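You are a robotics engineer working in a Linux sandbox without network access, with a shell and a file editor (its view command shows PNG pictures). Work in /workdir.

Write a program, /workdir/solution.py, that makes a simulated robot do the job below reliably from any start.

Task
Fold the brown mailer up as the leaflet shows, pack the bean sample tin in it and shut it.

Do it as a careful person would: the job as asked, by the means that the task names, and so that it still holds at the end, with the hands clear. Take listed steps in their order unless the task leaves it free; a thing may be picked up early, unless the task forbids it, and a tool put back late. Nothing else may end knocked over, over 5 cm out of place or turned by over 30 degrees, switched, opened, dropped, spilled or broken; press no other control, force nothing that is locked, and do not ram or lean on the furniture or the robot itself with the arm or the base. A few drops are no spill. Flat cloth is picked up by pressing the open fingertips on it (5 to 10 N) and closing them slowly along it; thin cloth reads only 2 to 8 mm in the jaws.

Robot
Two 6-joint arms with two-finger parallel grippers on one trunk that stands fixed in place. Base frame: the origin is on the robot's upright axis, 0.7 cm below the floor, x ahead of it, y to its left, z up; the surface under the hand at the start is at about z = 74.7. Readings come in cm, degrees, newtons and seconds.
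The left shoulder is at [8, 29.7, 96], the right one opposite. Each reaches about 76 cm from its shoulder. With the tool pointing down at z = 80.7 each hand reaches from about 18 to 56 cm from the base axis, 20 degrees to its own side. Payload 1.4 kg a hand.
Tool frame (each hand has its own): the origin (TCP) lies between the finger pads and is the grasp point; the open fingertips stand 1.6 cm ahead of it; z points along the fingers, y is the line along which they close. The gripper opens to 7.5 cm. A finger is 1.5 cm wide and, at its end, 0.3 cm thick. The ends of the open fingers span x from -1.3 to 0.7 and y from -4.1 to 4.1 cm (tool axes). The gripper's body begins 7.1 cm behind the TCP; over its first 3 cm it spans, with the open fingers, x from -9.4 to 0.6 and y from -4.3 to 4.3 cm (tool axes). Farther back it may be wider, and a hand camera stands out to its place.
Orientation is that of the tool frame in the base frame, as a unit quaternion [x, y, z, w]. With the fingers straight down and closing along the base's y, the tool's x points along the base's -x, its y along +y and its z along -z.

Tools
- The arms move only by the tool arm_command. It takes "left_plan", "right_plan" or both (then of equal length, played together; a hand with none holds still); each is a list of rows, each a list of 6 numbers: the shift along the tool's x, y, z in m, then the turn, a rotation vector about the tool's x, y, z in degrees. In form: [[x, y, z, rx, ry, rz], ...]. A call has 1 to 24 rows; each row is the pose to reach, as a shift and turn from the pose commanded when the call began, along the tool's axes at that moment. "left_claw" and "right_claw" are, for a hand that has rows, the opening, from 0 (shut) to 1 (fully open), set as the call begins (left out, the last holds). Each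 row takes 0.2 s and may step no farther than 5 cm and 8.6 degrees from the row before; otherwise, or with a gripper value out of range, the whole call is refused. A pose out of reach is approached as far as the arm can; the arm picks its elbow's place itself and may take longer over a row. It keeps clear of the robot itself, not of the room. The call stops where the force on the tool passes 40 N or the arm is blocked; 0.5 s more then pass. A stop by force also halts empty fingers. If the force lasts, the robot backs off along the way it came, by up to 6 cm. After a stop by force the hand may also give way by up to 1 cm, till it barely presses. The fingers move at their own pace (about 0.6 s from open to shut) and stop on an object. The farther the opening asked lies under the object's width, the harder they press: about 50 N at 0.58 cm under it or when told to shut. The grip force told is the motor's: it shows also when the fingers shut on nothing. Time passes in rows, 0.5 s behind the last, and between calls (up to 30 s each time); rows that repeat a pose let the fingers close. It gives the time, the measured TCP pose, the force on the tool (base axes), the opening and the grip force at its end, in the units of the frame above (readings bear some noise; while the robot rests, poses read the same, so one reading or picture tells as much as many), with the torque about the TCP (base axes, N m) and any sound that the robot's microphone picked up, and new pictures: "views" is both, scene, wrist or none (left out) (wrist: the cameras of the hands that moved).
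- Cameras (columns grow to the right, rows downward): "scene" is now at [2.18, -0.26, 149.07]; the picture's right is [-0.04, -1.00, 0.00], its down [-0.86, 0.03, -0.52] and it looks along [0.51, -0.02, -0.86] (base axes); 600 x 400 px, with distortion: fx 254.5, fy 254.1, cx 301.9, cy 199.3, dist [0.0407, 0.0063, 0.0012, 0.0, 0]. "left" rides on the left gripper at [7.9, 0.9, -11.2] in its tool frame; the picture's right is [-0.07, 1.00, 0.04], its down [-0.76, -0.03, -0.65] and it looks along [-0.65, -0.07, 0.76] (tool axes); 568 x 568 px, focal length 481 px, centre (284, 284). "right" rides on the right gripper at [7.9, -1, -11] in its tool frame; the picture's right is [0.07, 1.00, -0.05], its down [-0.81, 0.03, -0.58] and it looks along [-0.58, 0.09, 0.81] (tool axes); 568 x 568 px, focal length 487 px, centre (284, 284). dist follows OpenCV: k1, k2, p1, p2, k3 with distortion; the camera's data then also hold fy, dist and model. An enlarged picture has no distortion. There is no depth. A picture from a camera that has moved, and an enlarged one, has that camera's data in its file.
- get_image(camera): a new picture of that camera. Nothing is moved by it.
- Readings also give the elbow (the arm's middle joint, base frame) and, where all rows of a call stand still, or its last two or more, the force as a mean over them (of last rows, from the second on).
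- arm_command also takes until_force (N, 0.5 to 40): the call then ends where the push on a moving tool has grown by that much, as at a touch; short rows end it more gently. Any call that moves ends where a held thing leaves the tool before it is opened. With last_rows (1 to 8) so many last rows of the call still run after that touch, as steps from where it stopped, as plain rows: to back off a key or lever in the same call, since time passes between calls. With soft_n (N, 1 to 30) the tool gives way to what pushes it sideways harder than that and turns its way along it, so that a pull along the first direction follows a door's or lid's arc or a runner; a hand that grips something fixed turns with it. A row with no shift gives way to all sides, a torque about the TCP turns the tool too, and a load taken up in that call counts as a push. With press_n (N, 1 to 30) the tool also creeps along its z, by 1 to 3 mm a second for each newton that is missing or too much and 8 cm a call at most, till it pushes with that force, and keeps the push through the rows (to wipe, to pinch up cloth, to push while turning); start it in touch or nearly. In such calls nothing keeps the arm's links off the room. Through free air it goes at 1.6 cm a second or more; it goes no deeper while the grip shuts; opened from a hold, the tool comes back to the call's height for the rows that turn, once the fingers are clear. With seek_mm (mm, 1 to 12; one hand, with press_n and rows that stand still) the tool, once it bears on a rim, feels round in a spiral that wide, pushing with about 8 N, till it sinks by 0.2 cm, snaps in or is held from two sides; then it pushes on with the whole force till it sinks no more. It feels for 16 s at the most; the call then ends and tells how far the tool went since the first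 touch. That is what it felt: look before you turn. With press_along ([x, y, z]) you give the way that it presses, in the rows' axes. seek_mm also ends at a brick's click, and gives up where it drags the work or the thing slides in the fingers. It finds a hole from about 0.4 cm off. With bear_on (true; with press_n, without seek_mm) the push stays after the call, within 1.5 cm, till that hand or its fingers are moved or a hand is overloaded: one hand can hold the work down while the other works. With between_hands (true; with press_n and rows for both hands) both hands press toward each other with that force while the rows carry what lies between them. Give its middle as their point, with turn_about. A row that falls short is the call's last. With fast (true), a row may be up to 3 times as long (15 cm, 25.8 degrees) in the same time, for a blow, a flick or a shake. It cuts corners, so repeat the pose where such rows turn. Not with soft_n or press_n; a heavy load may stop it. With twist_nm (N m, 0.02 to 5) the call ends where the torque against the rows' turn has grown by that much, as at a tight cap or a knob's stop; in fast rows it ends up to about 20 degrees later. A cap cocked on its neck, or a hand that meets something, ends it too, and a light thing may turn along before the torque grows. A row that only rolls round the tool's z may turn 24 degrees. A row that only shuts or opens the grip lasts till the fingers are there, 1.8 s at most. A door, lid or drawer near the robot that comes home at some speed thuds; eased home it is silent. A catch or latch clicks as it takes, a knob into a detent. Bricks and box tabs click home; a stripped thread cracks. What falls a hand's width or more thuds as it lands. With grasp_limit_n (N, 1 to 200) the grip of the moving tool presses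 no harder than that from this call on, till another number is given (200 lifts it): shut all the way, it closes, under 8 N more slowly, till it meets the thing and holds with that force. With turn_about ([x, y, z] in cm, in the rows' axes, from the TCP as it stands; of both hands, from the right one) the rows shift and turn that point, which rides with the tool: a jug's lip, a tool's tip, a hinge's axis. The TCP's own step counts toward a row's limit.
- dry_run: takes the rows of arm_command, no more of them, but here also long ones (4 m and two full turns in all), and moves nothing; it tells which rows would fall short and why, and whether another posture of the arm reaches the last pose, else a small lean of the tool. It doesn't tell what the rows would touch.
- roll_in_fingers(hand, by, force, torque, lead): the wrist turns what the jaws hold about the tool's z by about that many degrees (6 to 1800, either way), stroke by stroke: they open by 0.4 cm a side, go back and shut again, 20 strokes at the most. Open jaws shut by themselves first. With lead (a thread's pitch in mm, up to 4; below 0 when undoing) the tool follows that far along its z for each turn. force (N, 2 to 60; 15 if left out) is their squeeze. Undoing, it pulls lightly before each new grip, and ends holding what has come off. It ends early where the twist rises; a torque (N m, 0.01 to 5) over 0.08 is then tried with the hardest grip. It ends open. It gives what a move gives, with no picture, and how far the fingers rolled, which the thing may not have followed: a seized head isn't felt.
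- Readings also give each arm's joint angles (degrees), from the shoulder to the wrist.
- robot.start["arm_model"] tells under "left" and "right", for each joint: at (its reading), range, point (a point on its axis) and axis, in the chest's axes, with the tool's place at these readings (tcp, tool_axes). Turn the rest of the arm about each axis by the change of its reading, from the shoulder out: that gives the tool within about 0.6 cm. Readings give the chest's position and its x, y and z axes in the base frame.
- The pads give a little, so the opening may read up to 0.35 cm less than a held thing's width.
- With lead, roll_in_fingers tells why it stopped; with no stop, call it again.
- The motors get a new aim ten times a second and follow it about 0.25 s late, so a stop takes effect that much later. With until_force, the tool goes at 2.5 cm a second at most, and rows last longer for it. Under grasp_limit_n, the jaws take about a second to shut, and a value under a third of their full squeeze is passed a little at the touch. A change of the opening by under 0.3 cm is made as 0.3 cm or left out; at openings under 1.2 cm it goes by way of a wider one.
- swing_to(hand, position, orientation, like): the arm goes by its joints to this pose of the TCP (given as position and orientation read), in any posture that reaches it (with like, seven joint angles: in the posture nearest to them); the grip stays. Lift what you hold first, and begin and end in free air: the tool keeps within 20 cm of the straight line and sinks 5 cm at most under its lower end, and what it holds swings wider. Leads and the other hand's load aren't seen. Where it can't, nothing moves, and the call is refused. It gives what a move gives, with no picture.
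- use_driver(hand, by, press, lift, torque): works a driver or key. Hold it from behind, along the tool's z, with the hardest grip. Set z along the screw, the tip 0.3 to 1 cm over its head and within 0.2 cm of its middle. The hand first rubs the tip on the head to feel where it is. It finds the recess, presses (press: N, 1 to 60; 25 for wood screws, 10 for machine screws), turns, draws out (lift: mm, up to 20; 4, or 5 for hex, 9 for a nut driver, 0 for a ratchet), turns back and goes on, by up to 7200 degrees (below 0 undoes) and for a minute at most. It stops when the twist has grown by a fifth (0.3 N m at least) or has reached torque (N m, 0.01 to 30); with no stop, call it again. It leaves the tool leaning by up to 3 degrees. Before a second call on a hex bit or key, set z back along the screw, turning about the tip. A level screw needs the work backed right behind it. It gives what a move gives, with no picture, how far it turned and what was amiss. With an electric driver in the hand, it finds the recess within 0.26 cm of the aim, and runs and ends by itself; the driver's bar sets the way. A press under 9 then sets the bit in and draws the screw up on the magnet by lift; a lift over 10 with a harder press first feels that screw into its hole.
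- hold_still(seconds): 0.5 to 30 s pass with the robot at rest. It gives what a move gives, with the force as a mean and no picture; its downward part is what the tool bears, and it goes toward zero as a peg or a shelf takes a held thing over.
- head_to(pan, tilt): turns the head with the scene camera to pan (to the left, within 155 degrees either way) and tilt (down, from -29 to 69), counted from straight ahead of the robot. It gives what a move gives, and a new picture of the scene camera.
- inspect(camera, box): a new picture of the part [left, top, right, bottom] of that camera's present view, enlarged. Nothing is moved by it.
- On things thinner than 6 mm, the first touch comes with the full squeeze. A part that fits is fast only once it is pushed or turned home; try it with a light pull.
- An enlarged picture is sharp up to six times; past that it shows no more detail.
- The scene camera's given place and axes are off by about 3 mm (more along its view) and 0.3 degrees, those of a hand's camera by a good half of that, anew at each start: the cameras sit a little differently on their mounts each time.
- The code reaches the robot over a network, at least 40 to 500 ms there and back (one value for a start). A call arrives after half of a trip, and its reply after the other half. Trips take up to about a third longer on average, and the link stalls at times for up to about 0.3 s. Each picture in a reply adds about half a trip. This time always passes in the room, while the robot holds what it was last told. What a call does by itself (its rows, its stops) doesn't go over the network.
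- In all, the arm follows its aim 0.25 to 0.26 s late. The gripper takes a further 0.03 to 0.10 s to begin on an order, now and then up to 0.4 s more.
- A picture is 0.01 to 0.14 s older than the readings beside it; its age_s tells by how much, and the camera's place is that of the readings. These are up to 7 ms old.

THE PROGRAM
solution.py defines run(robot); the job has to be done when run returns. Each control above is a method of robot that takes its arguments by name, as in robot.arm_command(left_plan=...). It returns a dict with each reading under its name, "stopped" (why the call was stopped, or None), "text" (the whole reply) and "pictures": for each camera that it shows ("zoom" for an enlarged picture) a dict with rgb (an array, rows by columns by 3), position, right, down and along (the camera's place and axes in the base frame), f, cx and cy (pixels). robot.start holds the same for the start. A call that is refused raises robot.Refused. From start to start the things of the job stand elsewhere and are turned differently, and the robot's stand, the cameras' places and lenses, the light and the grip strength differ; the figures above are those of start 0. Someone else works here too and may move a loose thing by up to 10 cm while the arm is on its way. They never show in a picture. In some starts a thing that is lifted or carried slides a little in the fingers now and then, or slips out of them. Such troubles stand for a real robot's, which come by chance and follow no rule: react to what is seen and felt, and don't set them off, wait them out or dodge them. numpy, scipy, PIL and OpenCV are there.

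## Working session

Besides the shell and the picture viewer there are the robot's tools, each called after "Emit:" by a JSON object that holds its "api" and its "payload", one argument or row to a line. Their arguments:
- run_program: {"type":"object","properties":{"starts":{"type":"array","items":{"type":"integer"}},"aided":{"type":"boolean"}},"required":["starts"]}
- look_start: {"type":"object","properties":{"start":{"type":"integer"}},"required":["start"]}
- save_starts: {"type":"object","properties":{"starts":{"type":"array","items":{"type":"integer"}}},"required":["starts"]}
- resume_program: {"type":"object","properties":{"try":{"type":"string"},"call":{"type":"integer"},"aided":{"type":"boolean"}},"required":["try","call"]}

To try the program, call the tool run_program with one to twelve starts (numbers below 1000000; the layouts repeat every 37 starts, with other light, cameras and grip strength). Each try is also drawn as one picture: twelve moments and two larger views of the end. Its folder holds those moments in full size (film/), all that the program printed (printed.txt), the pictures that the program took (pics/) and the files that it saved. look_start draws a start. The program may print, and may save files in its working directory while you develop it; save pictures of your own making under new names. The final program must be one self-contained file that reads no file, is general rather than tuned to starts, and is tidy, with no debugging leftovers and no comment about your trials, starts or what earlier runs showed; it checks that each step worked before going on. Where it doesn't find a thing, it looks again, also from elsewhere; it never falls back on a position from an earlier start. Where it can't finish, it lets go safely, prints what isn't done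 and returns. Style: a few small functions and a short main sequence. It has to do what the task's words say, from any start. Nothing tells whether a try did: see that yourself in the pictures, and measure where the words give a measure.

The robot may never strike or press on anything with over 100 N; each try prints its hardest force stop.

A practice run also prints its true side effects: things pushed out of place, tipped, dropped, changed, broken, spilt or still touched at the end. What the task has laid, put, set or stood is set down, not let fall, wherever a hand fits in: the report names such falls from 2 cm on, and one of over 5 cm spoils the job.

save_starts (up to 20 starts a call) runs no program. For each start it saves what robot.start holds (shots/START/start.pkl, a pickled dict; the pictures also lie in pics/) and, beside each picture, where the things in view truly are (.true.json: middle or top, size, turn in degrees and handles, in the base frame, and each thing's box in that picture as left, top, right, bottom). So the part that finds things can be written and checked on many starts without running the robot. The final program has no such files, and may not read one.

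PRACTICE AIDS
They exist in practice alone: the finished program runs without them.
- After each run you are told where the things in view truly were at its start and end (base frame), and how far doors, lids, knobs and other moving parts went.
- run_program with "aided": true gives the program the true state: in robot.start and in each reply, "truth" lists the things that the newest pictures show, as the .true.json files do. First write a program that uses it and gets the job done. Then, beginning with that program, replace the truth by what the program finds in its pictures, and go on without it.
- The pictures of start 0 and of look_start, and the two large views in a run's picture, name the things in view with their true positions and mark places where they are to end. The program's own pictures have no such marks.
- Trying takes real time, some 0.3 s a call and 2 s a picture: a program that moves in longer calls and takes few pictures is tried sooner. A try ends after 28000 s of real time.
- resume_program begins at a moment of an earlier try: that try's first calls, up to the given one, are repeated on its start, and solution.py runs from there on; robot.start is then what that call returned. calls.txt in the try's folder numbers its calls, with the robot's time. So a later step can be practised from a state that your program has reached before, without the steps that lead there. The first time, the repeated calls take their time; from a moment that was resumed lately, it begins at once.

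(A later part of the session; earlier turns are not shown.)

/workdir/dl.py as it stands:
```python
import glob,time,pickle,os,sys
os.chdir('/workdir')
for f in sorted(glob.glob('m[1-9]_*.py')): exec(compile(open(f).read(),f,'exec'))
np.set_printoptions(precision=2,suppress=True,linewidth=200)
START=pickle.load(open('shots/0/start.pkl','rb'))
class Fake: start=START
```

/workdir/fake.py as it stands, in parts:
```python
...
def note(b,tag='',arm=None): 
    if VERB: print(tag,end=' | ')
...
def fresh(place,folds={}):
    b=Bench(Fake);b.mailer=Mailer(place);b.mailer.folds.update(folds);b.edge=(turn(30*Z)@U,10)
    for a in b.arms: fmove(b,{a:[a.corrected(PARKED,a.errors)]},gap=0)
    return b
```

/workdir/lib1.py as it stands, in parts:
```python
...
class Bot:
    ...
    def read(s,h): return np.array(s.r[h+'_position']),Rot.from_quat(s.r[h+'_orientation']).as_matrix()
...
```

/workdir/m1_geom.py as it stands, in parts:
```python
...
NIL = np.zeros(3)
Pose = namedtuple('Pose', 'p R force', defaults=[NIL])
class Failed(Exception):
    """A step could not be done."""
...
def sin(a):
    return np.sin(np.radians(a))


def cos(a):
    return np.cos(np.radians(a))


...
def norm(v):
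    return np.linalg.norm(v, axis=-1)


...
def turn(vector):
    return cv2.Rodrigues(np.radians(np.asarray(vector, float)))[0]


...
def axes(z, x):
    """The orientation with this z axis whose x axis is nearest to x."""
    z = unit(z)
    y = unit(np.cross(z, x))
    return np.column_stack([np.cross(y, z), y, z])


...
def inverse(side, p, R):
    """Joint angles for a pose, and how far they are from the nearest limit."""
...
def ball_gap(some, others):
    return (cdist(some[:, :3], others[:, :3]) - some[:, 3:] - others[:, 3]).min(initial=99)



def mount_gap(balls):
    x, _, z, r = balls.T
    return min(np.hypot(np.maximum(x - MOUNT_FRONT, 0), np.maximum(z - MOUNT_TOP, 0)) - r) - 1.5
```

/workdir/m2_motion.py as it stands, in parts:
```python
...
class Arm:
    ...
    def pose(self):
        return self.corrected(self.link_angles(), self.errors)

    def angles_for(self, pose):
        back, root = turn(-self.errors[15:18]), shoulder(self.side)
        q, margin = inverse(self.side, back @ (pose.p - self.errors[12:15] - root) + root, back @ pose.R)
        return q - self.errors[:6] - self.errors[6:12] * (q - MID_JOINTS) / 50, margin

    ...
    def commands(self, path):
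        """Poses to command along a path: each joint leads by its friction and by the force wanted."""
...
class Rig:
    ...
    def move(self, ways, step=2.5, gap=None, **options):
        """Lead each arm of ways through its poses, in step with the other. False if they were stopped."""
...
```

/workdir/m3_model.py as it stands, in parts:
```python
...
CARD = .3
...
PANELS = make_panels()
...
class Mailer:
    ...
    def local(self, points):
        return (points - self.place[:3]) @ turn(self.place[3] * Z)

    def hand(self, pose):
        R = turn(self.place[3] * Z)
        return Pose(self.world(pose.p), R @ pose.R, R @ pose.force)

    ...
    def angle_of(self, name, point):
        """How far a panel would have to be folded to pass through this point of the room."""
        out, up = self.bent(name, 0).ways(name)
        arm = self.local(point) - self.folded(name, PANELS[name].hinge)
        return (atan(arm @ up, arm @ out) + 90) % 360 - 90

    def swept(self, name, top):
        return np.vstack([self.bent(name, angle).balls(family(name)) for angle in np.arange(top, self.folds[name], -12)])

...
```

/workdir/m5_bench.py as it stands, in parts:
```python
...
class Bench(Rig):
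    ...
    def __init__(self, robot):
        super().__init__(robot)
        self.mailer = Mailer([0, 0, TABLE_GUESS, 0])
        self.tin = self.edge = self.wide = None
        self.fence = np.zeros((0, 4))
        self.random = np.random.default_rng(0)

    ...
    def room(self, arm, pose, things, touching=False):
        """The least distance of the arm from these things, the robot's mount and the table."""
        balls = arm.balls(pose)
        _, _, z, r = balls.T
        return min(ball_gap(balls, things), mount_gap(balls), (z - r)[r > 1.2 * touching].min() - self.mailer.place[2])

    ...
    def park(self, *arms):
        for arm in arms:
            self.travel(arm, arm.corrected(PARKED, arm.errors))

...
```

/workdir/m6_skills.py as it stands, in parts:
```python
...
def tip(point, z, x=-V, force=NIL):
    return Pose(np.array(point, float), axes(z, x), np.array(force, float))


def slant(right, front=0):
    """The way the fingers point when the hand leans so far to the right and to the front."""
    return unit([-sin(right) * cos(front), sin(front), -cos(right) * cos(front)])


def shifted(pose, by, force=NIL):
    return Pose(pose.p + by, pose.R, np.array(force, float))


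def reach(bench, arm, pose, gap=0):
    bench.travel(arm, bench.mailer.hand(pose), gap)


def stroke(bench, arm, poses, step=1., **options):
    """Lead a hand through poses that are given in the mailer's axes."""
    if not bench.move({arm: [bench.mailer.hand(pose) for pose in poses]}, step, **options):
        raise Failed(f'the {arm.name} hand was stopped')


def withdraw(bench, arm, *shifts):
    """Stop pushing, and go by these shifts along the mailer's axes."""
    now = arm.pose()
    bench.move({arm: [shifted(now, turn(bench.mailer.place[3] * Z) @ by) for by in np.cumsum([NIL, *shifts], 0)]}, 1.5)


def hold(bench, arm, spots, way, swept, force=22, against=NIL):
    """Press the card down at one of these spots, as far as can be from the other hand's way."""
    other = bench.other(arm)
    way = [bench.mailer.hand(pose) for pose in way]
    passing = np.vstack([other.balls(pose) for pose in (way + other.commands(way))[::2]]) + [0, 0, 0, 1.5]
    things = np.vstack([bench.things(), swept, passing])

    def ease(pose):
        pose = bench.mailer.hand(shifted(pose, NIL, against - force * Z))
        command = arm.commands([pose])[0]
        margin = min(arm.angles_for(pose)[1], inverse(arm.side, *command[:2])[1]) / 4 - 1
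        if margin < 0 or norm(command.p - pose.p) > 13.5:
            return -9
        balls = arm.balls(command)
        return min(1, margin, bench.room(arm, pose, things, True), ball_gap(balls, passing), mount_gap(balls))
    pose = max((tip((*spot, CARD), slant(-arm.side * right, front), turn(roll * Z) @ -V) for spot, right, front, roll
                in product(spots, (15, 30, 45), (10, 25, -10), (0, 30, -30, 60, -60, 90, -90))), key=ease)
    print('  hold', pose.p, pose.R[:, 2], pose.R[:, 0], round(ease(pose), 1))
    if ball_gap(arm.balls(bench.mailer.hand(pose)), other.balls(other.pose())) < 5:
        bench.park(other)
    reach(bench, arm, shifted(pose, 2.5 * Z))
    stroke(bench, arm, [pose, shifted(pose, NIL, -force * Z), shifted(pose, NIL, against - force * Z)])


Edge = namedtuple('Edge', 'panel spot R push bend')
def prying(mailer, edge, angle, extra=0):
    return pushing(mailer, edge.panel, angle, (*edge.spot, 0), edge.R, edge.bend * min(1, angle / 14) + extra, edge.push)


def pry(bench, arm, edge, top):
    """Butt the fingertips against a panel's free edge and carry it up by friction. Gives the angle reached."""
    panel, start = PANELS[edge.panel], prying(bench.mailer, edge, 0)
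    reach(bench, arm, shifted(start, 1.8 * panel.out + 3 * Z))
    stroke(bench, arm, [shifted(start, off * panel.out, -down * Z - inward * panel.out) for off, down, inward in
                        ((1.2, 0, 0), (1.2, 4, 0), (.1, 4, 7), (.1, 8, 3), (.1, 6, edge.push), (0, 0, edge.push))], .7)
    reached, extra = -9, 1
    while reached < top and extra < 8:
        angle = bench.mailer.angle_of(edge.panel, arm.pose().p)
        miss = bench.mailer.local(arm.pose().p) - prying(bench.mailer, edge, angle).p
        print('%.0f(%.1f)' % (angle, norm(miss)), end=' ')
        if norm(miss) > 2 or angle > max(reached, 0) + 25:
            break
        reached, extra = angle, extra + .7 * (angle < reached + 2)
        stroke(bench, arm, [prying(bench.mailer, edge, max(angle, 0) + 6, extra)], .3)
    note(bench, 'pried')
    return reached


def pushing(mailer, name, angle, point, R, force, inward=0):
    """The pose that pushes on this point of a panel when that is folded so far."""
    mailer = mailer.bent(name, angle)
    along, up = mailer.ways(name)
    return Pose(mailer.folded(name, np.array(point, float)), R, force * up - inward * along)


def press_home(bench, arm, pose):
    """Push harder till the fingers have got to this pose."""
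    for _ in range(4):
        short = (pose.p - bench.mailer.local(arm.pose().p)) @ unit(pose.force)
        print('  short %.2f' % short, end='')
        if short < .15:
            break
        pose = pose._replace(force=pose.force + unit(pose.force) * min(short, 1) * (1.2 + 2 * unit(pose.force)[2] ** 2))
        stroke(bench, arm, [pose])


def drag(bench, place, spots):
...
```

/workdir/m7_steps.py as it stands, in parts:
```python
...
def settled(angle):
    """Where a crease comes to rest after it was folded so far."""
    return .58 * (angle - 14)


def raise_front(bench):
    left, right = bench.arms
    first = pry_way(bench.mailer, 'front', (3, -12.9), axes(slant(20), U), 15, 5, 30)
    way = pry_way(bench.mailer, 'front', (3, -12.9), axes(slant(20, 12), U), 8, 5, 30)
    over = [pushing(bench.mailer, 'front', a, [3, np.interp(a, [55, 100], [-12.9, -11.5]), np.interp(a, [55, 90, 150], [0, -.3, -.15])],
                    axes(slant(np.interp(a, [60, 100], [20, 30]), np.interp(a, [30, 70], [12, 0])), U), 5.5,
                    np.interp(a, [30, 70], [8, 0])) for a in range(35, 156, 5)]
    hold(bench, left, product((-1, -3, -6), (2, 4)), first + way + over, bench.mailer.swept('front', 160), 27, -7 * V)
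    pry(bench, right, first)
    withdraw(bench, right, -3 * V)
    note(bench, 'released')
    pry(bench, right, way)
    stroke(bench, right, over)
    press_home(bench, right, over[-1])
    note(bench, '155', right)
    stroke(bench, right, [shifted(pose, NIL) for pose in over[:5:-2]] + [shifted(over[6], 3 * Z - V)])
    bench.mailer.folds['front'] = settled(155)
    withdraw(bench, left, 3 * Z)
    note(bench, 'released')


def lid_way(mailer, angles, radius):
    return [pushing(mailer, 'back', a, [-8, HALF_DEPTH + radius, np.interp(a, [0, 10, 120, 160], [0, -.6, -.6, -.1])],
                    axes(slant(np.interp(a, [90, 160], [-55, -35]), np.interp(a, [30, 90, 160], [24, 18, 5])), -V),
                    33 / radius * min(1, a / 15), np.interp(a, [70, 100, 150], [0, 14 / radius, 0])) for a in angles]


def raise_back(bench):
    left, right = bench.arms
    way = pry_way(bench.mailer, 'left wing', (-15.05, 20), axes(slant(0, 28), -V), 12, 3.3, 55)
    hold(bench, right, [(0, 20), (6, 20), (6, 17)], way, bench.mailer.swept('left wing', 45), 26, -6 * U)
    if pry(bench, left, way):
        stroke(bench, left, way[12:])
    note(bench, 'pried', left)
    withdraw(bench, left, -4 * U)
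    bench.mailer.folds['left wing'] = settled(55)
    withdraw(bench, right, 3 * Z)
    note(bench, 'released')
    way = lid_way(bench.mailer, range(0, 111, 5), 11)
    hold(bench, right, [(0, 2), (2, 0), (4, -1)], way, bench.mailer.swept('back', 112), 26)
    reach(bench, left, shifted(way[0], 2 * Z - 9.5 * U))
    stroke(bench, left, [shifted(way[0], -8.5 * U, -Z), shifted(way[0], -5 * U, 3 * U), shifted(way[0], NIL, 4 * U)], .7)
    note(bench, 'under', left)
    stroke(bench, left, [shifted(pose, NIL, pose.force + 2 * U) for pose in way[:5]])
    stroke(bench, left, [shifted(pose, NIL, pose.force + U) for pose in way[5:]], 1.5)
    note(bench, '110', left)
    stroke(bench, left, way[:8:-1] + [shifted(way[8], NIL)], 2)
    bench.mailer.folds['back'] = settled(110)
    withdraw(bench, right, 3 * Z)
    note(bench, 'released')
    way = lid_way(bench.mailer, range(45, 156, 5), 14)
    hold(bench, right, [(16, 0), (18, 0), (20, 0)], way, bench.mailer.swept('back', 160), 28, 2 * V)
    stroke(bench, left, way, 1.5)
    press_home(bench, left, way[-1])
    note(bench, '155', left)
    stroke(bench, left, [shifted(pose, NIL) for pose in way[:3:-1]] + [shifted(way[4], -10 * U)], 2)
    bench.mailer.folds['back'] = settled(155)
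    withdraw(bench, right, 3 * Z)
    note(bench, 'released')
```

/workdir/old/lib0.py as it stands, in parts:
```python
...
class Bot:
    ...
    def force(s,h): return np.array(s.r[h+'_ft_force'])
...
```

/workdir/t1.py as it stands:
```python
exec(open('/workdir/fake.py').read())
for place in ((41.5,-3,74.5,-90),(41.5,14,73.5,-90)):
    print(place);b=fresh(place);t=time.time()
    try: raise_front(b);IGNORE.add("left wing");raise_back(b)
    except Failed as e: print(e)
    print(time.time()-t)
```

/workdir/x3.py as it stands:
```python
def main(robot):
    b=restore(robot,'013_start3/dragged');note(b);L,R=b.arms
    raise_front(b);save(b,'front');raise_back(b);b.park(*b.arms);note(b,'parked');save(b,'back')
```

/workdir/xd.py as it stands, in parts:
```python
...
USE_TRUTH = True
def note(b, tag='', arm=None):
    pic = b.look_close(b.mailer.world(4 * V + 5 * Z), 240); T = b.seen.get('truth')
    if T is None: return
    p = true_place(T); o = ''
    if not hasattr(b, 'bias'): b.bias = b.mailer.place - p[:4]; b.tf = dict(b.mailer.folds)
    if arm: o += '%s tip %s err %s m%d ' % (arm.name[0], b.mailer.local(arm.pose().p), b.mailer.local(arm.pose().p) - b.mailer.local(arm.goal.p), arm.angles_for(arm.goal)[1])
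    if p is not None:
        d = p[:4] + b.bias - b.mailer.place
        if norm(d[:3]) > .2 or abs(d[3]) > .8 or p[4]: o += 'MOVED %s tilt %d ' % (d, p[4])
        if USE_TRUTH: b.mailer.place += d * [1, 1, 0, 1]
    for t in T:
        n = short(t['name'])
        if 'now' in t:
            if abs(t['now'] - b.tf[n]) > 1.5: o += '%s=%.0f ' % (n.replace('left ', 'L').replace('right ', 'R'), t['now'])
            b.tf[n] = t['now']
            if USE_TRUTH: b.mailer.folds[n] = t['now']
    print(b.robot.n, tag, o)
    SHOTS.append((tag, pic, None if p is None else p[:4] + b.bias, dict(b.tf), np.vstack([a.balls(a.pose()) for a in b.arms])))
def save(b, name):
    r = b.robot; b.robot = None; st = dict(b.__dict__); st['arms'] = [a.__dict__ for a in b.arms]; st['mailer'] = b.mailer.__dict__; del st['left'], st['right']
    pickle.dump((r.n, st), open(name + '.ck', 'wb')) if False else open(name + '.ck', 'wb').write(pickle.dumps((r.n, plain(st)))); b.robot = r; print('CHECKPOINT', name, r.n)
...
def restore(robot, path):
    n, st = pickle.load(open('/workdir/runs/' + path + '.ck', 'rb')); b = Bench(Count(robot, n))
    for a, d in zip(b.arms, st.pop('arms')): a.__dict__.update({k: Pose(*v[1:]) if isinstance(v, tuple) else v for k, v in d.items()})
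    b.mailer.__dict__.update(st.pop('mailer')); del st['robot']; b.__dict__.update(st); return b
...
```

View /tmp/a.png

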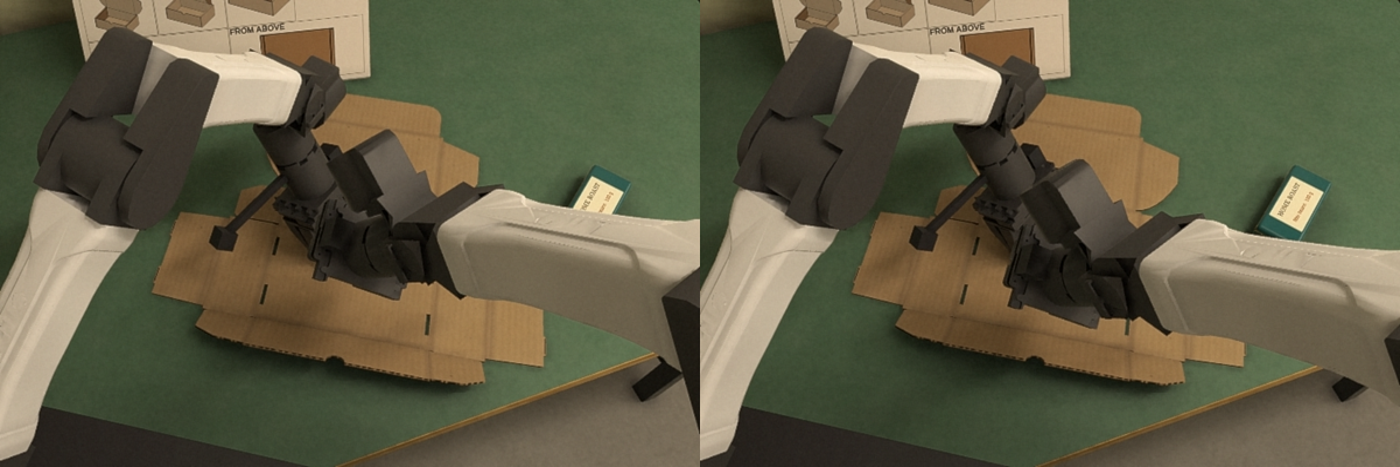

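```bash
cd /workdir && python3 - <<'E'
import re
s=open('m6_skills.py').read()
s=s.replace("""    reached, extra = -9, 1
    while reached < top and extra < 8:
        angle = bench.mailer.angle_of(edge.panel, arm.pose().p)
        miss = bench.mailer.local(arm.pose().p) - prying(bench.mailer, edge, angle).p
        print('%.0f(%.1f)' % (angle, norm(miss)), end=' ')
        if norm(miss) > 2 or angle > max(reached, 0) + 25:
            break
        reached, extra = angle, extra + .7 * (angle < reached + 2)
        stroke(bench, arm, [prying(bench.mailer, edge, max(angle, 0) + 6, extra)], .3)
    note(bench, 'pried')
    return reached
""","""    reached, extra = -9, 1
    while extra < 8:
        angle = bench.mailer.angle_of(edge.panel, arm.pose().p)
        miss = (bench.mailer.local(arm.pose().p) - prying(bench.mailer, edge, angle).p) @ panel.out
        print('%.0f(%.1f)' % (angle, miss), end=' ')
        if abs(miss) > 1.5:
            break
        reached, extra = angle, extra + .7 * (angle < reached + 2)
        if reached > top:
            break
        stroke(bench, arm, [prying(bench.mailer, edge, max(angle, 0) + 6, extra)], .3)
    withdraw(bench, arm, 3 * panel.out)
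    note(bench, 'pried')
    return reached


def levering(mailer, edge, angle):
    \"\"\"The pose with the fingertips under a panel's lifted edge, and from upright on against its outer face.\"\"\"
    out, steep, depth = PANELS[edge.panel].out, min(angle, 90), np.interp(angle, [20, 60], [.7, 1.5])
    point = (*edge.spot, 0) + (.3 * cos(steep) - depth * sin(steep)) * out - (depth * cos(steep) + .3 * sin(angle)) * Z
    return pushing(mailer, edge.panel, angle, point, edge.R, edge.bend * np.clip((angle - mailer.folds[edge.panel]) / 14, 0, 1),
                   np.interp(angle, [20, 55], [edge.push, 0]))


def get_under(bench, arm, edge):
    \"\"\"Slide the fingertips along the table till they are under a panel's lifted edge.\"\"\"
    out, start = PANELS[edge.panel].out, levering(bench.mailer, edge, bench.mailer.folds[edge.panel])
    start = shifted(start, -min(start.p[2], .8) * Z)
    reach(bench, arm, shifted(start, 2.2 * out + 2 * Z))
    stroke(bench, arm, [shifted(start, 1.5 * out), shifted(start, 1.5 * out, -3 * Z), shifted(start, NIL, -3 * Z - edge.push * out)], .7)
""")
s=s.replace("(10, 25, -10), (0, 30","(10, 25, -10, 40), (0, 30")
open('m6_skills.py','w').write(s)
s=open('m7_steps.py').read()
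a=s.index('def raise_front'); b=s.index('def lid_way')
s=s[:a]+'''def raise_front(bench):
    left, right = bench.arms
    edge = Edge('front', (3, -12.9), axes(slant(20), U), 14, 5)

    def lever(angle):
        return edge._replace(R=axes(slant(np.interp(angle, [60, 100], [20, 30]), np.interp(angle, [30, 80], [16, 0])), U),
                             push=7, bend=np.interp(angle, [50, 90], [5.5, 6.5]))

    def way():
        return [levering(bench.mailer, lever(a), a) for a in np.linspace(bench.mailer.folds['front'], 155, 31)]
    hold(bench, left, product((-1, -3, -6), (2, 4)), [prying(bench.mailer, edge, a) for a in (0, 10, 25)] + way(),
         bench.mailer.swept('front', 160), 28, -8 * V)
    pry(bench, right, edge, 23)
    get_under(bench, right, lever(0))
    over = way()
    stroke(bench, right, over[:8])
    note(bench, '40', right)
    stroke(bench, right, over[8:18])
    note(bench, '90', right)
    stroke(bench, right, over[18:])
    press_home(bench, right, over[-1])
    note(bench, '155', right)
    stroke(bench, right, [shifted(pose, NIL) for pose in over[:11:-2]] + [shifted(over[11], 3 * Z - V)])
    bench.mailer.folds['front'] = settled(155)
    withdraw(bench, left, 3 * Z)
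    note(bench, 'released')


'''+s[b:]
s=s.replace("""    way = pry_way(bench.mailer, 'left wing', (-15.05, 20), axes(slant(0, 28), -V), 12, 3.3, 55)
    hold(bench, right, [(0, 20), (6, 20), (6, 17)], way, bench.mailer.swept('left wing', 45), 26, -6 * U)
    if pry(bench, left, way):
        stroke(bench, left, way[12:])
    note(bench, 'pried', left)
    withdraw(bench, left, -4 * U)
    bench.mailer.folds['left wing'] = settled(55)
""","""    edge = Edge('left wing', (-15.05, 20), axes(slant(0, 28), -V), 10, 3.3)
    hold(bench, right, [(0, 19), (6, 19)], [prying(bench.mailer, edge, a) for a in range(0, 60, 10)],
         bench.mailer.swept('left wing', 45), 20, -6 * U)
    bench.mailer.folds['left wing'] = settled(pry(bench, left, edge, 45))
""")
open('m7_steps.py','w').write(s)
f=open('fake.py').read()
if 'def pry' not in f:
    f+='''
def pry(bench,arm,edge,top):
    out=PANELS[edge.panel].out;reach(bench,arm,shifted(prying(bench.mailer,edge,0),1.8*out+3*Z))
    stroke(bench,arm,[prying(bench.mailer,edge,a,3) for a in range(0,top+8,5)]);withdraw(bench,arm,3*out);bench.mailer.folds[edge.panel]=settled(top+2);return top+2
'''
    open('fake.py','w').write(f)
E
python3 t1.py
```

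```text
(41.5, -3, 74.5, -90)
  hold [-6.   2.   0.3] [ 0.3 -0.2 -1. ] [-0.5 -0.9  0. ] 1
  short 0.00  hold [ 0.  19.   0.3] [-0.3  0.2 -1. ] [-0.  -1.  -0.2] -9
the right hand finds no free way
4.368976593017578
(41.5, 14, 73.5, -90)
  hold [-3.   2.   0.3] [ 0.5 -0.2 -0.9] [-0.1 -1.   0.2] 1
  short 0.00  hold [ 0.  19.   0.3] [-0.3  0.2 -1. ] [-0.  -1.  -0.2] -9
the right hand finds no free way
2.783801555633545
```

```bash
cd /workdir && cat > /tmp/t.py <<'E'
exec(open('/workdir/fake.py').read())
for place in ((41.5,-3,74.5,-90),(41.5,14,73.5,-90)):
  b=fresh(place);R=b.right
  for spot in ((6,19),(8,17),(13,19),(6,10)):
    o=[]
    for r,f in product((15,30,45),(10,25,40)):
        p=b.mailer.hand(tip((*spot,.3),slant(r,f),-V,-6*U-20*Z));c=R.commands([p])[0]
        o.append('%d/%d:%d,%d,%d'%(r,f,R.angles_for(p)[1],inverse(-1,*c[:2])[1],norm(c.p-p.p)))
    print(place[1],spot,*o)
E
python3 /tmp/t.py
```

```text
-3 (6, 19) 15/10:-13,0,12 15/25:18,22,14 15/40:48,54,18 30/10:-5,0,12 30/25:28,32,15 30/40:56,55,19 45/10:0,1,13 45/25:34,39,16 45/40:60,51,19
-3 (8, 17) 15/10:-1,0,10 15/25:31,36,14 15/40:60,59,17 30/10:6,8,11 30/25:39,45,14 30/40:67,59,18 45/10:10,13,12 45/25:45,50,15 45/40:57,55,18
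-3 (13, 19) 15/10:-6,0,11 15/25:26,31,14 15/40:57,58,18 30/10:-2,0,11 30/25:32,37,14 30/40:62,57,18 45/10:0,0,12 45/25:34,40,15 45/40:57,53,18
-3 (6, 10) 15/10:29,33,8 15/25:61,64,12 15/40:62,58,15 30/10:39,43,10 30/25:69,65,13 30/40:56,52,17 45/10:45,50,11 45/25:54,61,13 45/40:44,49,17
14 (6, 19) 15/10:-45,0,17 15/25:-17,0,17 15/40:7,9,19 30/10:-29,0,17 30/25:-1,0,18 30/40:21,26,22 45/10:-16,0,18 45/25:11,14,20 45/40:32,38,23
14 (8, 17) 15/10:-31,0,15 15/25:-3,0,15 15/40:21,25,19 30/10:-16,0,15 30/25:12,15,17 30/40:35,41,21 45/10:-3,0,16 45/25:24,29,19 45/40:45,44,22
14 (13, 19) 15/10:-29,0,14 15/25:0,0,15 15/40:26,31,19 30/10:-16,0,15 30/25:13,17,17 30/40:38,45,21 45/10:-6,0,15 45/25:23,28,18 45/40:47,45,22
14 (6, 10) 15/10:-7,0,11 15/25:18,22,14 15/40:41,46,16 30/10:10,13,13 30/25:37,42,16 30/40:58,54,19 45/10:24,28,15 45/25:51,49,18 45/40:52,52,21
```

```bash
cd /workdir && python3 - <<'E'
s=open('m6_skills.py').read()
a=s.index('def stroke'); b=s.index('Edge = ')
s=s[:a]+'''def bracing(grip, pose):
    """The holding hand's pose that takes up half of the other hand's sideways push."""
    return grip._replace(force=grip.force - .55 * pose.force * (U + V))


def stroke(bench, arm, poses, step=1., **options):
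    """Lead a hand through poses that are given in the mailer's axes."""
    ways = {arm: poses}
    if bench.grip is not None:
        ways[bench.other(arm)] = [bracing(bench.grip, pose) for pose in poses]
    if not bench.move({arm: list(map(bench.mailer.hand, way)) for arm, way in ways.items()}, step, **options):
        raise Failed(f'the {arm.name} hand was stopped')


def withdraw(bench, arm, *shifts):
    """Stop pushing, and go by these shifts along the mailer's axes."""
    now = Pose(bench.mailer.local(arm.pose().p), turn(-bench.mailer.place[3] * Z) @ arm.pose().R)
    stroke(bench, arm, [shifted(now, by) for by in np.cumsum([NIL, *shifts], 0)], 1.5)


def first_good(options, ease):
    """The first of these options whose ease reaches 1, or else the best one."""
    tried = []
    for option in options:
        tried.append((ease(option), option))
        if tried[-1][0] >= 1:
            break
    return max(tried, key=lambda pair: pair[0])[1]


def hold(bench, arm, spots, way, swept, force=22):
    """Press the card down at one of these spots, clear of the other hand's way."""
    other, hand = bench.other(arm), bench.mailer.hand
    hardest = max(way, key=lambda pose: norm(pose.force[:2]))
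    way = list(map(hand, way))
    passing = np.vstack([other.balls(pose) for pose in (way + other.commands(way))[::2]]) + [0, 0, 0, 1.5]
    things = np.vstack([bench.things(), swept, passing])

    def ease(grip):
        commands = arm.commands([hand(grip), hand(bracing(grip, hardest))])
        margin = min(arm.angles_for(hand(grip))[1], *(inverse(arm.side, *c[:2])[1] for c in commands)) / 4 - 1
        if margin < 0 or max(norm(c.p - hand(grip).p) for c in commands) > 13.5:
            return -9
        balls = np.vstack([arm.balls(c) for c in commands])
        return min(margin, bench.room(arm, hand(grip), things, True), ball_gap(balls, passing), mount_gap(balls))
    grip = first_good((tip((*spot, CARD), slant(-arm.side * right, front), turn(roll * Z) @ -V, -force * share * Z)
                       for share, spot, right, front, roll in
                       product((1, .8, .65), spots, (15, 30, 45), (10, 25, -10), (0, 30, -30, 60, -60, 90, -90))), ease)
    print('  hold', grip.p[:2], grip.R[:, 2], grip.R[:, 0], grip.force[2], round(ease(grip), 1))
    if ball_gap(arm.balls(hand(grip)), other.balls(other.pose())) < 5:
        bench.park(other)
    reach(bench, arm, shifted(grip, 2.5 * Z))
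    stroke(bench, arm, [shifted(grip, NIL), grip])
    bench.grip = grip


def let_go(bench, arm):
    bench.grip = None
    withdraw(bench, arm, 3 * Z)


'''+s[b:]
open('m6_skills.py','w').write(s)
s=open('m5_bench.py').read()
s=s.replace("self.tin = self.edge = self.wide = None","self.tin = self.edge = self.wide = self.grip = None")
open('m5_bench.py','w').write(s)
s=open('m7_steps.py').read()
s=s.replace(", 28, -8 * V)",", 28)").replace("[(0, 19), (6, 19)]","[(6, 17), (12, 19)]").replace(", 20, -6 * U)",", 20)").replace(", 28, 2 * V)",", 28)")
s=s.replace("withdraw(bench, left, 3 * Z)","let_go(bench, left)").replace("withdraw(bench, right, 3 * Z)","let_go(bench, right)")
open('m7_steps.py','w').write(s)
s=open('xd.py').read()
s=s.replace("if USE_TRUTH: b.mailer.place += d * [1, 1, 0, 1]","""if USE_TRUTH:
            g = None if b.grip is None else b.mailer.hand(b.grip)
            b.mailer.place += d * [1, 1, 0, 1]
            if g is not None: b.grip = b.grip._replace(p=b.mailer.local(g.p))""")
open('xd.py','w').write(s)
E
python3 t1.py; ./mk x3.py
```

```text
(41.5, -3, 74.5, -90)
  hold [-6.  2.] [ 0.3 -0.2 -1. ] [-0.5 -0.9  0. ] -22.400000000000002 1.1
  short 0.00  hold [12. 19.] [-0.3  0.2 -1. ] [ 1.   0.  -0.3] -20.0 1.6
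  hold [ 4. -1.] [-0.6  0.4 -0.6] [-0.7 -0.7  0.2] -16.900000000000002 -0.8
   ! [('raise_back', 52)] r:front -0.1 (31/33 ball 12) r:right front ear -0.5 (31/33 ball 12)
   ! [('raise_back', 52)] TABLE 0.2 r:front -0.4 (0/2 ball 26) r:right front ear -0.7 (0/2 ball 26)
   ! [('raise_back', 54)] TABLE 0.6 TABLE 0.2 r:front -0.4 (0/3 ball 26) r:right front ear -0.7 (0/3 ball 26)
   ! [('raise_back', 56)] TABLE 0.6 TABLE 0.2 r:front -0.4 (0/5 ball 26) r:right front ear -0.7 (0/5 ball 26)
   ! [('raise_back', 57)] TABLE 0.2 r:front -0.4 (0/18 ball 26) r:right front ear -0.7 (0/18 ball 26)
   ! [('raise_back', 59)] TABLE 0.2 r:front -0.4 (0/15 ball 26) r:right front ear -0.7 (0/15 ball 26)
   ! [('raise_back', 61)] TABLE 0.2 r:front -0.4 (0/2 ball 26) r:right front ear -0.7 (0/2 ball 26)
  hold [18.  0.] [-0.3  0.2 -1. ] [-0.5 -0.9 -0. ] -28.0 1.2
   ! [('raise_back', 64)] r:right front ear 0.1 (0/15 ball 26)
   ! [('raise_back', 65)] l:lid 0.5 (0/23 ball 19)
  short 0.002.4976043701171875
(41.5, 14, 73.5, -90)
  hold [-6.  2.] [ 0.3 -0.2 -1. ] [-0.  -1.   0.2] -28.0 1.8
  short 0.00  hold [12. 19.] [-0.2  0.4 -0.9] [-0.9 -0.5 -0. ] -13.0 2.5
  hold [2. 0.] [-0.2  0.4 -0.9] [ 1.   0.1 -0.2] -16.900000000000002 -1.0
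   ! [('raise_back', 52)] r:front -0.8 (0/2 ball 28)
   ! [('raise_back', 54)] TABLE 0.6 r:front -0.8 (0/3 ball 28)
   ! [('raise_back', 56)] TABLE 0.6 r:front -0.8 (0/5 ball 28)
   ! [('raise_back', 57)] r:front -0.8 (0/18 ball 28)
   ! [('raise_back', 59)] r:front -0.8 (0/15 ball 28)
   ! [('raise_back', 61)] r:front -0.8 (0/2 ball 28)
  hold [18.  0.] [-0.5 -0.2 -0.9] [ 0.1 -1.   0.2] -28.0 1.0
   ! [('raise_back', 65)] l:lid 0.5 (0/23 ball 19)
  short 0.001.8029072284698486
```

```bash
cd /workdir && python3 - <<'E'
s=open('m7_steps.py').read()
s=s.replace("def raise_back(bench):","def lift_lid(bench):")
s=s.replace("""    stroke(bench, left, way[:8:-1] + [shifted(way[8], NIL)], 2)
    bench.mailer.folds['back'] = settled(110)
    let_go(bench, right)
    note(bench, 'released')
    way = lid_way(bench.mailer, range(45, 156, 5), 14)
    hold(bench, right, [(16, 0), (18, 0), (20, 0)], way, bench.mailer.swept('back', 160), 28)
    stroke(bench, left, way, 1.5)
""","""    stroke(bench, left, [shifted(pose, NIL) for pose in way[:7:-1]] + [shifted(way[8], -10 * U)], 2)
    bench.mailer.folds['back'] = settled(110)
    let_go(bench, right)
    note(bench, 'released')


def raise_back(bench):
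    left, right = bench.arms
    way = lid_way(bench.mailer, np.linspace(bench.mailer.folds['back'] - 12, 155, 23), 14)
    hold(bench, right, [(16, 0), (18, 0), (20, 0)], way, bench.mailer.swept('back', 160), 28)
    reach(bench, left, shifted(way[0], -3 * U))
    stroke(bench, left, way, 1.5)
""").replace("33 / radius * min(1, a / 15)","33 / radius * np.clip((a - mailer.folds['back']) / 15, 0, 1)")
open('m7_steps.py','w').write(s)
E
sed -i 's/raise_front(b);IGNORE.add("left wing");raise_back(b)/IGNORE.add("left wing");lift_lid(b);raise_front(b);raise_back(b)/' t1.py
cat > x3.py <<'E'
def main(robot):
    b=restore(robot,'013_start3/dragged');note(b);L,R=b.arms
    lift_lid(b);save(b,'lid');raise_front(b);save(b,'front');raise_back(b);b.park(*b.arms);note(b,'parked');save(b,'back')
E
python3 t1.py; ./mk x3.py
```

```text
(41.5, -3, 74.5, -90)
  hold [12. 19.] [-0.3  0.2 -1. ] [ 1.   0.  -0.3] -20.0 1.6
  hold [ 4. -1.] [-0.5  0.4 -0.8] [ 0.9  0.2 -0.4] -16.900000000000002 0.4
   ! [('lift_lid', 54)] TABLE 0.6
   ! [('lift_lid', 56)] TABLE 0.6
  hold [-6.  2.] [ 0.3 -0.2 -1. ] [-0.8 -0.5 -0.1] -22.400000000000002 -0.8
   ! [('raise_front', 19)] l:lid 0.2 (0/2 ball 34)
   ! [('raise_front', 21)] ARMS 0.2 l:lid 0.2 (0/7 ball 34)
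   ! [('raise_front', 21)] l:lid 0.2 (0/2 ball 34)
   ! [('raise_front', 22)] l:lid 0.2 (0/3 ball 34)
   ! [('raise_front', 24)] l:lid 0.2 (0/8 ball 34)
   ! [('raise_front', 26)] l:lid 0.2 (0/10 ball 34)
   ! [('raise_front', 28)] l:lid 0.2 (0/13 ball 34)
  short 0.00   ! [('raise_front', 31)] l:lid 0.2 (0/11 ball 34)
   ! [('raise_front', 33)] l:lid 0.2 (0/2 ball 34)
  hold [18.  0.] [-0.3  0.2 -1. ] [-0.5 -0.9 -0. ] -28.0 1.2
   ! [('raise_back', 70)] l:lid 0.5 (0/23 ball 19)
  short 0.003.088747262954712
(41.5, 14, 73.5, -90)
  hold [12. 19.] [-0.2  0.4 -0.9] [-0.9 -0.5 -0. ] -13.0 2.5
  hold [ 4. -1.] [-0.2  0.4 -0.9] [ 1.   0.1 -0.2] -16.900000000000002 0.8
   ! [('lift_lid', 54)] TABLE 0.6
   ! [('lift_lid', 56)] TABLE 0.6
  hold [-6.  2.] [ 0.5 -0.2 -0.9] [0.9 0.1 0.5] -18.2 0.6
   ! [('raise_front', 19)] TABLE 0.6
   ! [('raise_front', 21)] TABLE 0.6
   ! [('raise_front', 21)] TABLE 0.6
   ! [('raise_front', 22)] TABLE 0.6
   ! [('raise_front', 24)] TABLE 0.6
   ! [('raise_front', 26)] TABLE 0.6
   ! [('raise_front', 28)] TABLE 0.6
  short 0.00   ! [('raise_front', 31)] TABLE 0.6
   ! [('raise_front', 33)] TABLE 0.6
  hold [18.  0.] [-0.5 -0.2 -0.9] [ 0.1 -1.   0.2] -28.0 1.0
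   ! [('raise_back', 70)] l:lid 0.5 (0/23 ball 19)
  short 0.002.9051618576049805
```

```bash
cd /workdir && python3 - <<'E'
s=open('m7_steps.py').read()
s=s.replace("range(0, 111, 5), 11","range(0, 96, 5), 11").replace("swept('back', 112)","swept('back', 98)").replace("settled(110)","settled(95)").replace("[(0, 2), (2, 0), (4, -1)]","[(0, 1), (2, -1), (4, -2)]")
s=s.replace("way[:7:-1]] + [shifted(way[8], -10 * U)]","way[:6:-1]] + [shifted(way[7], -10 * U)]")
open('m7_steps.py','w').write(s)
s=open('m6_skills.py').read()
s=s.replace("[::2]]) + [0, 0, 0, 1.5]","[::2]]) + [0, 0, 0, 1]")
s=s.replace("return min(margin, bench.room(arm, hand(grip), things, True), ball_gap(balls, passing), mount_gap(balls))",
"room = min(1, margin, bench.room(arm, hand(grip), things, True), ball_gap(balls, passing), mount_gap(balls))\n        return room - 4 * (1 + grip.force[2] / force)")
open('m6_skills.py','w').write(s)
E
python3 t1.py | grep -v TABLE; ./mk x3.py
```

```text
(41.5, -3, 74.5, -90)
  hold [12. 19.] [-0.3  0.2 -1. ] [ 1.   0.  -0.3] -20.0 1.0
  hold [ 4. -2.] [-0.3  0.2 -1. ] [ 1.   0.  -0.3] -26.0 0.8
  hold [-6.  4.] [ 0.3 -0.2 -1. ] [-0.8 -0.5 -0.1] -22.400000000000002 -0.9
   ! [('raise_front', 19)] LIMIT left 28/29 m4 [ 31.  73.  35.  75.  73. -30.]
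   ! [('raise_front', 19)] l:lid 0.1 (0/2 ball 34)
   ! [('raise_front', 21)] ARMS 1.0 l:lid 0.1 (0/7 ball 34)
   ! [('raise_front', 21)] l:lid 0.1 (0/2 ball 34)
   ! [('raise_front', 22)] l:lid 0.1 (0/3 ball 34)
   ! [('raise_front', 24)] l:lid 0.1 (0/8 ball 34)
   ! [('raise_front', 26)] l:lid 0.1 (0/10 ball 34)
   ! [('raise_front', 28)] l:lid 0.1 (0/13 ball 34)
  short 0.00   ! [('raise_front', 31)] l:lid 0.1 (0/11 ball 34)
   ! [('raise_front', 33)] LIMIT left 1/2 m4 [ 30.  69.  35.  76.  72. -29.] l:lid 0.1 (0/2 ball 34)
  hold [18.  0.] [-0.3  0.2 -1. ] [-0.5 -0.9 -0. ] -28.0 1.0
   ! [('raise_back', 70)] l:lid 0.4 (0/23 ball 19)
  short 0.002.958061456680298
(41.5, 14, 73.5, -90)
  hold [12. 19.] [-0.2  0.4 -0.9] [-0.9 -0.5 -0. ] -13.0 -0.4
  hold [ 4. -2.] [-0.3  0.2 -1. ] [ 1.   0.  -0.3] -20.8 0.2
  hold [-6.  2.] [ 0.5 -0.2 -0.9] [-0.7 -0.6 -0.3] -28.0 1.0
  short 0.00  hold [18.  0.] [-0.5 -0.2 -0.9] [ 0.1 -1.   0.2] -28.0 1.0
   ! [('raise_back', 70)] l:lid 0.4 (0/23 ball 19)
  short 0.002.223789691925049
```

Emit:
{"api": "resume_program", "payload": {
  "try": "013_start3",
  "call": 102,
  "aided": true
}}

```text
start 3: the program ran to its end; ended at 343 s after 33 calls; force stops 1, the hardest at 40 N; side effects: roast box is still touched; picture: runs/034_start3/film.png
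truly, at the start (base frame, cm): brown mailer middle [37.5, -1.5, 75.0], turned -86.0 degrees; bean sample tin middle [57.6, -26.7, 76.5], turned -24.0 degrees; brown mailer inside top [37.9, -1.5, 75.1], turned -86.0 degrees; brown mailer right inner wall middle [38.9, -22.4, 75.0], turned to 0.0 degrees (shut 90.0, open 0.0); brown mailer right wall top middle [38.6, -18.9, 75.0], turned to 0.0 degrees (shut 90.0, open 0.0); brown mailer right outer wall middle [38.4, -15.5, 75.0], turned to 0.0 degrees (shut 90.0, open 0.0); brown mailer right front ear middle [28.7, -15.6, 75.0], turned to -0.0 degrees (shut 90.0, open 0.0); brown mailer left front ear middle [26.9, 11.3, 75.0], turned to -0.0 degrees (shut 90.0, open 0.0); brown mailer front wall middle [27.7, -2.2, 75.0], turned to 0.0 degrees (shut 90.0, open 0.0); brown mailer right back ear middle [48.0, -14.3, 75.0], turned to 0.0 degrees (shut 90.0, open 0.0); brown mailer left outer wall middle [36.5, 12.5, 75.0], turned to 0.0 degrees (shut 90.0, open 0.0); brown mailer left wall top middle [36.3, 15.9, 75.0], turned to 0.0 degrees (shut 90.0, open 0.0); brown mailer left inner wall middle [36.1, 19.4, 75.0], turned to 0.0 degrees (shut 90.0, open 0.0); brown mailer left back ear middle [46.2, 12.6, 75.0], turned to 0.0 degrees (shut 90.0, open 0.0); brown mailer back wall middle [47.3, -0.8, 75.0], turned to -0.0 degrees (shut 90.0, open 0.0); brown mailer right lid wing middle [57.8, -12.2, 75.0], turned to 0.0 degrees (shut 90.0, open 0.0)
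truly, at the end (base frame, cm): brown mailer middle [43.2, 2.6, 75.0], turned -91.0 degrees; bean sample tin middle [57.6, -26.7, 76.5], turned -24.0 degrees; brown mailer front wall middle [33.4, 2.8, 75.0], turned to 0.0 degrees (shut 90.0, open 0.0); brown mailer left outer wall middle [43.5, 16.6, 75.0], turned to 0.0 degrees (shut 90.0, open 0.0); brown mailer left back ear middle [52.4, 15.9, 77.0], turned to 0.0 degrees (shut 90.0, open 0.0); brown mailer back wall middle [52.2, 2.4, 77.1], turned to 41.7 degrees (shut 90.0, open 0.0); brown mailer left wall top middle [43.6, 20.1, 75.0], turned to -0.0 degrees (shut 90.0, open 0.0); brown mailer right front ear middle [33.2, -10.7, 75.0], turned to 0.0 degrees (shut 90.0, open 0.0); brown mailer left front ear middle [33.8, 16.3, 75.0], turned to 0.0 degrees (shut 90.0, open 0.0); brown mailer left inner wall middle [43.6, 23.5, 75.0], turned to -0.0 degrees (shut 90.0, open 0.0); brown mailer left lid wing middle [58.6, 13.6, 84.9], turned to 43.6 degrees (shut 90.0, open 0.0); brown mailer lid middle [59.3, 2.2, 83.5], turned to 0.3 degrees (shut 90.0, open 0.0); brown mailer right outer wall middle [42.8, -11.4, 75.0], turned to 0.0 degrees (shut 90.0, open 0.0); brown mailer right wall top middle [42.8, -14.9, 75.0], turned to 0.2 degrees (shut 90.0, open 0.0); brown mailer right back ear middle [51.8, -11.1, 77.0], turned to 0.1 degrees (shut 90.0, open 0.0); brown mailer right inner wall middle [42.7, -18.3, 75.0], turned to 0.0 degrees (shut 90.0, open 0.0)
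truly, parts that move: brown mailer right inner wall turns from 90 (shut) to 0 (open) degrees: 0 at the start, 0 to 0 on the way, 0 at the end; brown mailer right wall top turns from 90 (shut) to 0 (open) degrees: 0 at the start, 0 to 0.2 on the way, 0.2 at the end; brown mailer right outer wall turns from 90 (shut) to 0 (open) degrees: 0 at the start, 0 to 0 on the way, 0 at the end; brown mailer right front ear turns from 90 (shut) to 0 (open) degrees: -0 at the start, -0 to -0 on the way, 0 at the end; brown mailer left front ear turns from 90 (shut) to 0 (open) degrees: -0 at the start, -0 to -0 on the way, 0 at the end; brown mailer front wall turns from 90 (shut) to 0 (open) degrees: 0 at the start, 0 to 0 on the way, 0 at the end; brown mailer right back ear turns from 90 (shut) to 0 (open) degrees: 0 at the start, 0 to 0.1 on the way, 0.1 at the end; brown mailer left outer wall turns from 90 (shut) to 0 (open) degrees: 0 at the start, 0 to 0 on the way, 0 at the end
103  
  hold [12. 19.] [-0.3  0.2 -1. ] [ 1.   0.  -0.3] -20.0 1.0
0(0.2) 4(0.1) 10(0.1) 28(-0.1) 126(-1.1) 114 pried MOVED [ 0.4  0.5  0.  -2.3] tilt 0 Lwing=44 
116 released 
  hold [ 4. -2.] [-0.3  0.2 -1. ] [ 1.   0.  -0.3] -26.0 1.0
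121 under l tip [-9.1 17.8  0.1] err [-1.1  0.2  0.1] m38 MOVED [ 0.3 -0.3  0.  -2.1] tilt 0 Lwing=50 back=2 
124 110 l tip [-9.1  6.5  9.7] err [-1.1  0.  -1.5] m37 MOVED [ 0.4 -0.3  0.  -3. ] tilt 0 Lwing=46 back=100 lid=4 
127 released Lwing=44 back=43 
CHECKPOINT lid 127
  hold [-6.  2.] [ 0.3 -0.2 -1. ] [-0.5 -0.9  0. ] -28.0 -0.2
  >> right hand out of reach, approached as far as the arm can: row 16 (row 16: the arm would meet the other arm; short by 0.8 cm and 1
  >> stopped in row 16 (left hand): the force on the tool passed its limit at 40 N (the readings are from after the stop); the commande
EXC Failed('the right hand was stopped') [('main', 1036), ('raise_front', 897), ('pry', 813), ('stroke', 751)]
```

```bash
cd /workdir && sed -i 's/\[(0, 1), (2, -1), (4, -2)\]/product((2, 4), (0, 1, -1))/; s/product((-1, -3, -6), (2, 4))/product((-3, -5), (2, 4))/; s/swept(.front., 160), 28)/swept("front", 160), 26)/' m7_steps.py && sed -i 's/lift_lid(b);raise_front(b)/raise_front(b);lift_lid(b)/; s/for place in ((41.5,-3,74.5,-90),/for place in ((41.5,-3,74.5,-90),(41,4,74.5,-90),/' t1.py && python3 t1.py | grep -v "TABLE 0.6"
cat > x3.py <<'E'
def main(robot):
    b=restore(robot,'013_start3/dragged');note(b);L,R=b.arms
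    raise_front(b);save(b,'front');lift_lid(b);save(b,'lid');raise_back(b);b.park(*b.arms);note(b,'parked');save(b,'back')
E
./mk x3.py
```

```text
(41.5, -3, 74.5, -90)
  hold [-5.  2.] [ 0.3 -0.2 -1. ] [-0.5 -0.9  0. ] -20.8 0.0
   ! [('raise_front', 21)] ARMS 1.2
  short 0.00  hold [12. 19.] [-0.3  0.2 -1. ] [ 1.   0.  -0.3] -20.0 1.0
  hold [ 2. -1.] [-0.3  0.2 -1. ] [ 1.   0.  -0.3] -26.0 -0.1
  hold [18.  0.] [-0.3  0.2 -1. ] [-0.5 -0.9 -0. ] -28.0 1.0
   ! [('raise_back', 70)] l:lid 0.4 (0/23 ball 19)
  short 0.003.6696150302886963
(41, 4, 74.5, -90)
  hold [-5.  4.] [ 0.3 -0.2 -1. ] [-0.5 -0.9  0. ] -26.0 1.0
  short 0.00  hold [ 6. 17.] [-0.2  0.4 -0.9] [-0.1 -0.9 -0.4] -16.0 0.2
  hold [ 2. -1.] [-0.3  0.2 -1. ] [ 1.   0.  -0.3] -20.8 -0.4
  hold [18.  0.] [-0.3  0.2 -1. ] [-0.5 -0.9 -0. ] -28.0 1.0
   ! [('raise_back', 70)] l:lid 0.4 (0/23 ball 19)
  short 0.002.925445795059204
(41.5, 14, 73.5, -90)
  hold [-3.  2.] [ 0.5 -0.2 -0.9] [-0.1 -1.   0.2] -26.0 1.0
  short 0.00  hold [12. 19.] [-0.2  0.4 -0.9] [-0.9 -0.5 -0. ] -13.0 -0.4
  hold [ 2. -1.] [-0.3  0.2 -1. ] [ 1.   0.  -0.3] -20.8 0.1
  hold [18.  0.] [-0.5 -0.2 -0.9] [ 0.1 -1.   0.2] -28.0 1.0
   ! [('raise_back', 70)] l:lid 0.4 (0/23 ball 19)
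  short 0.002.1643173694610596
```

```bash
cd /workdir && sed -i "s/swept('back', 98), 26)/swept('back', 98), 21)/; s/swept('back', 160), 28)/swept('back', 160), 26)/" m7_steps.py && ./mk x3.py
```

```text
(no output)
```

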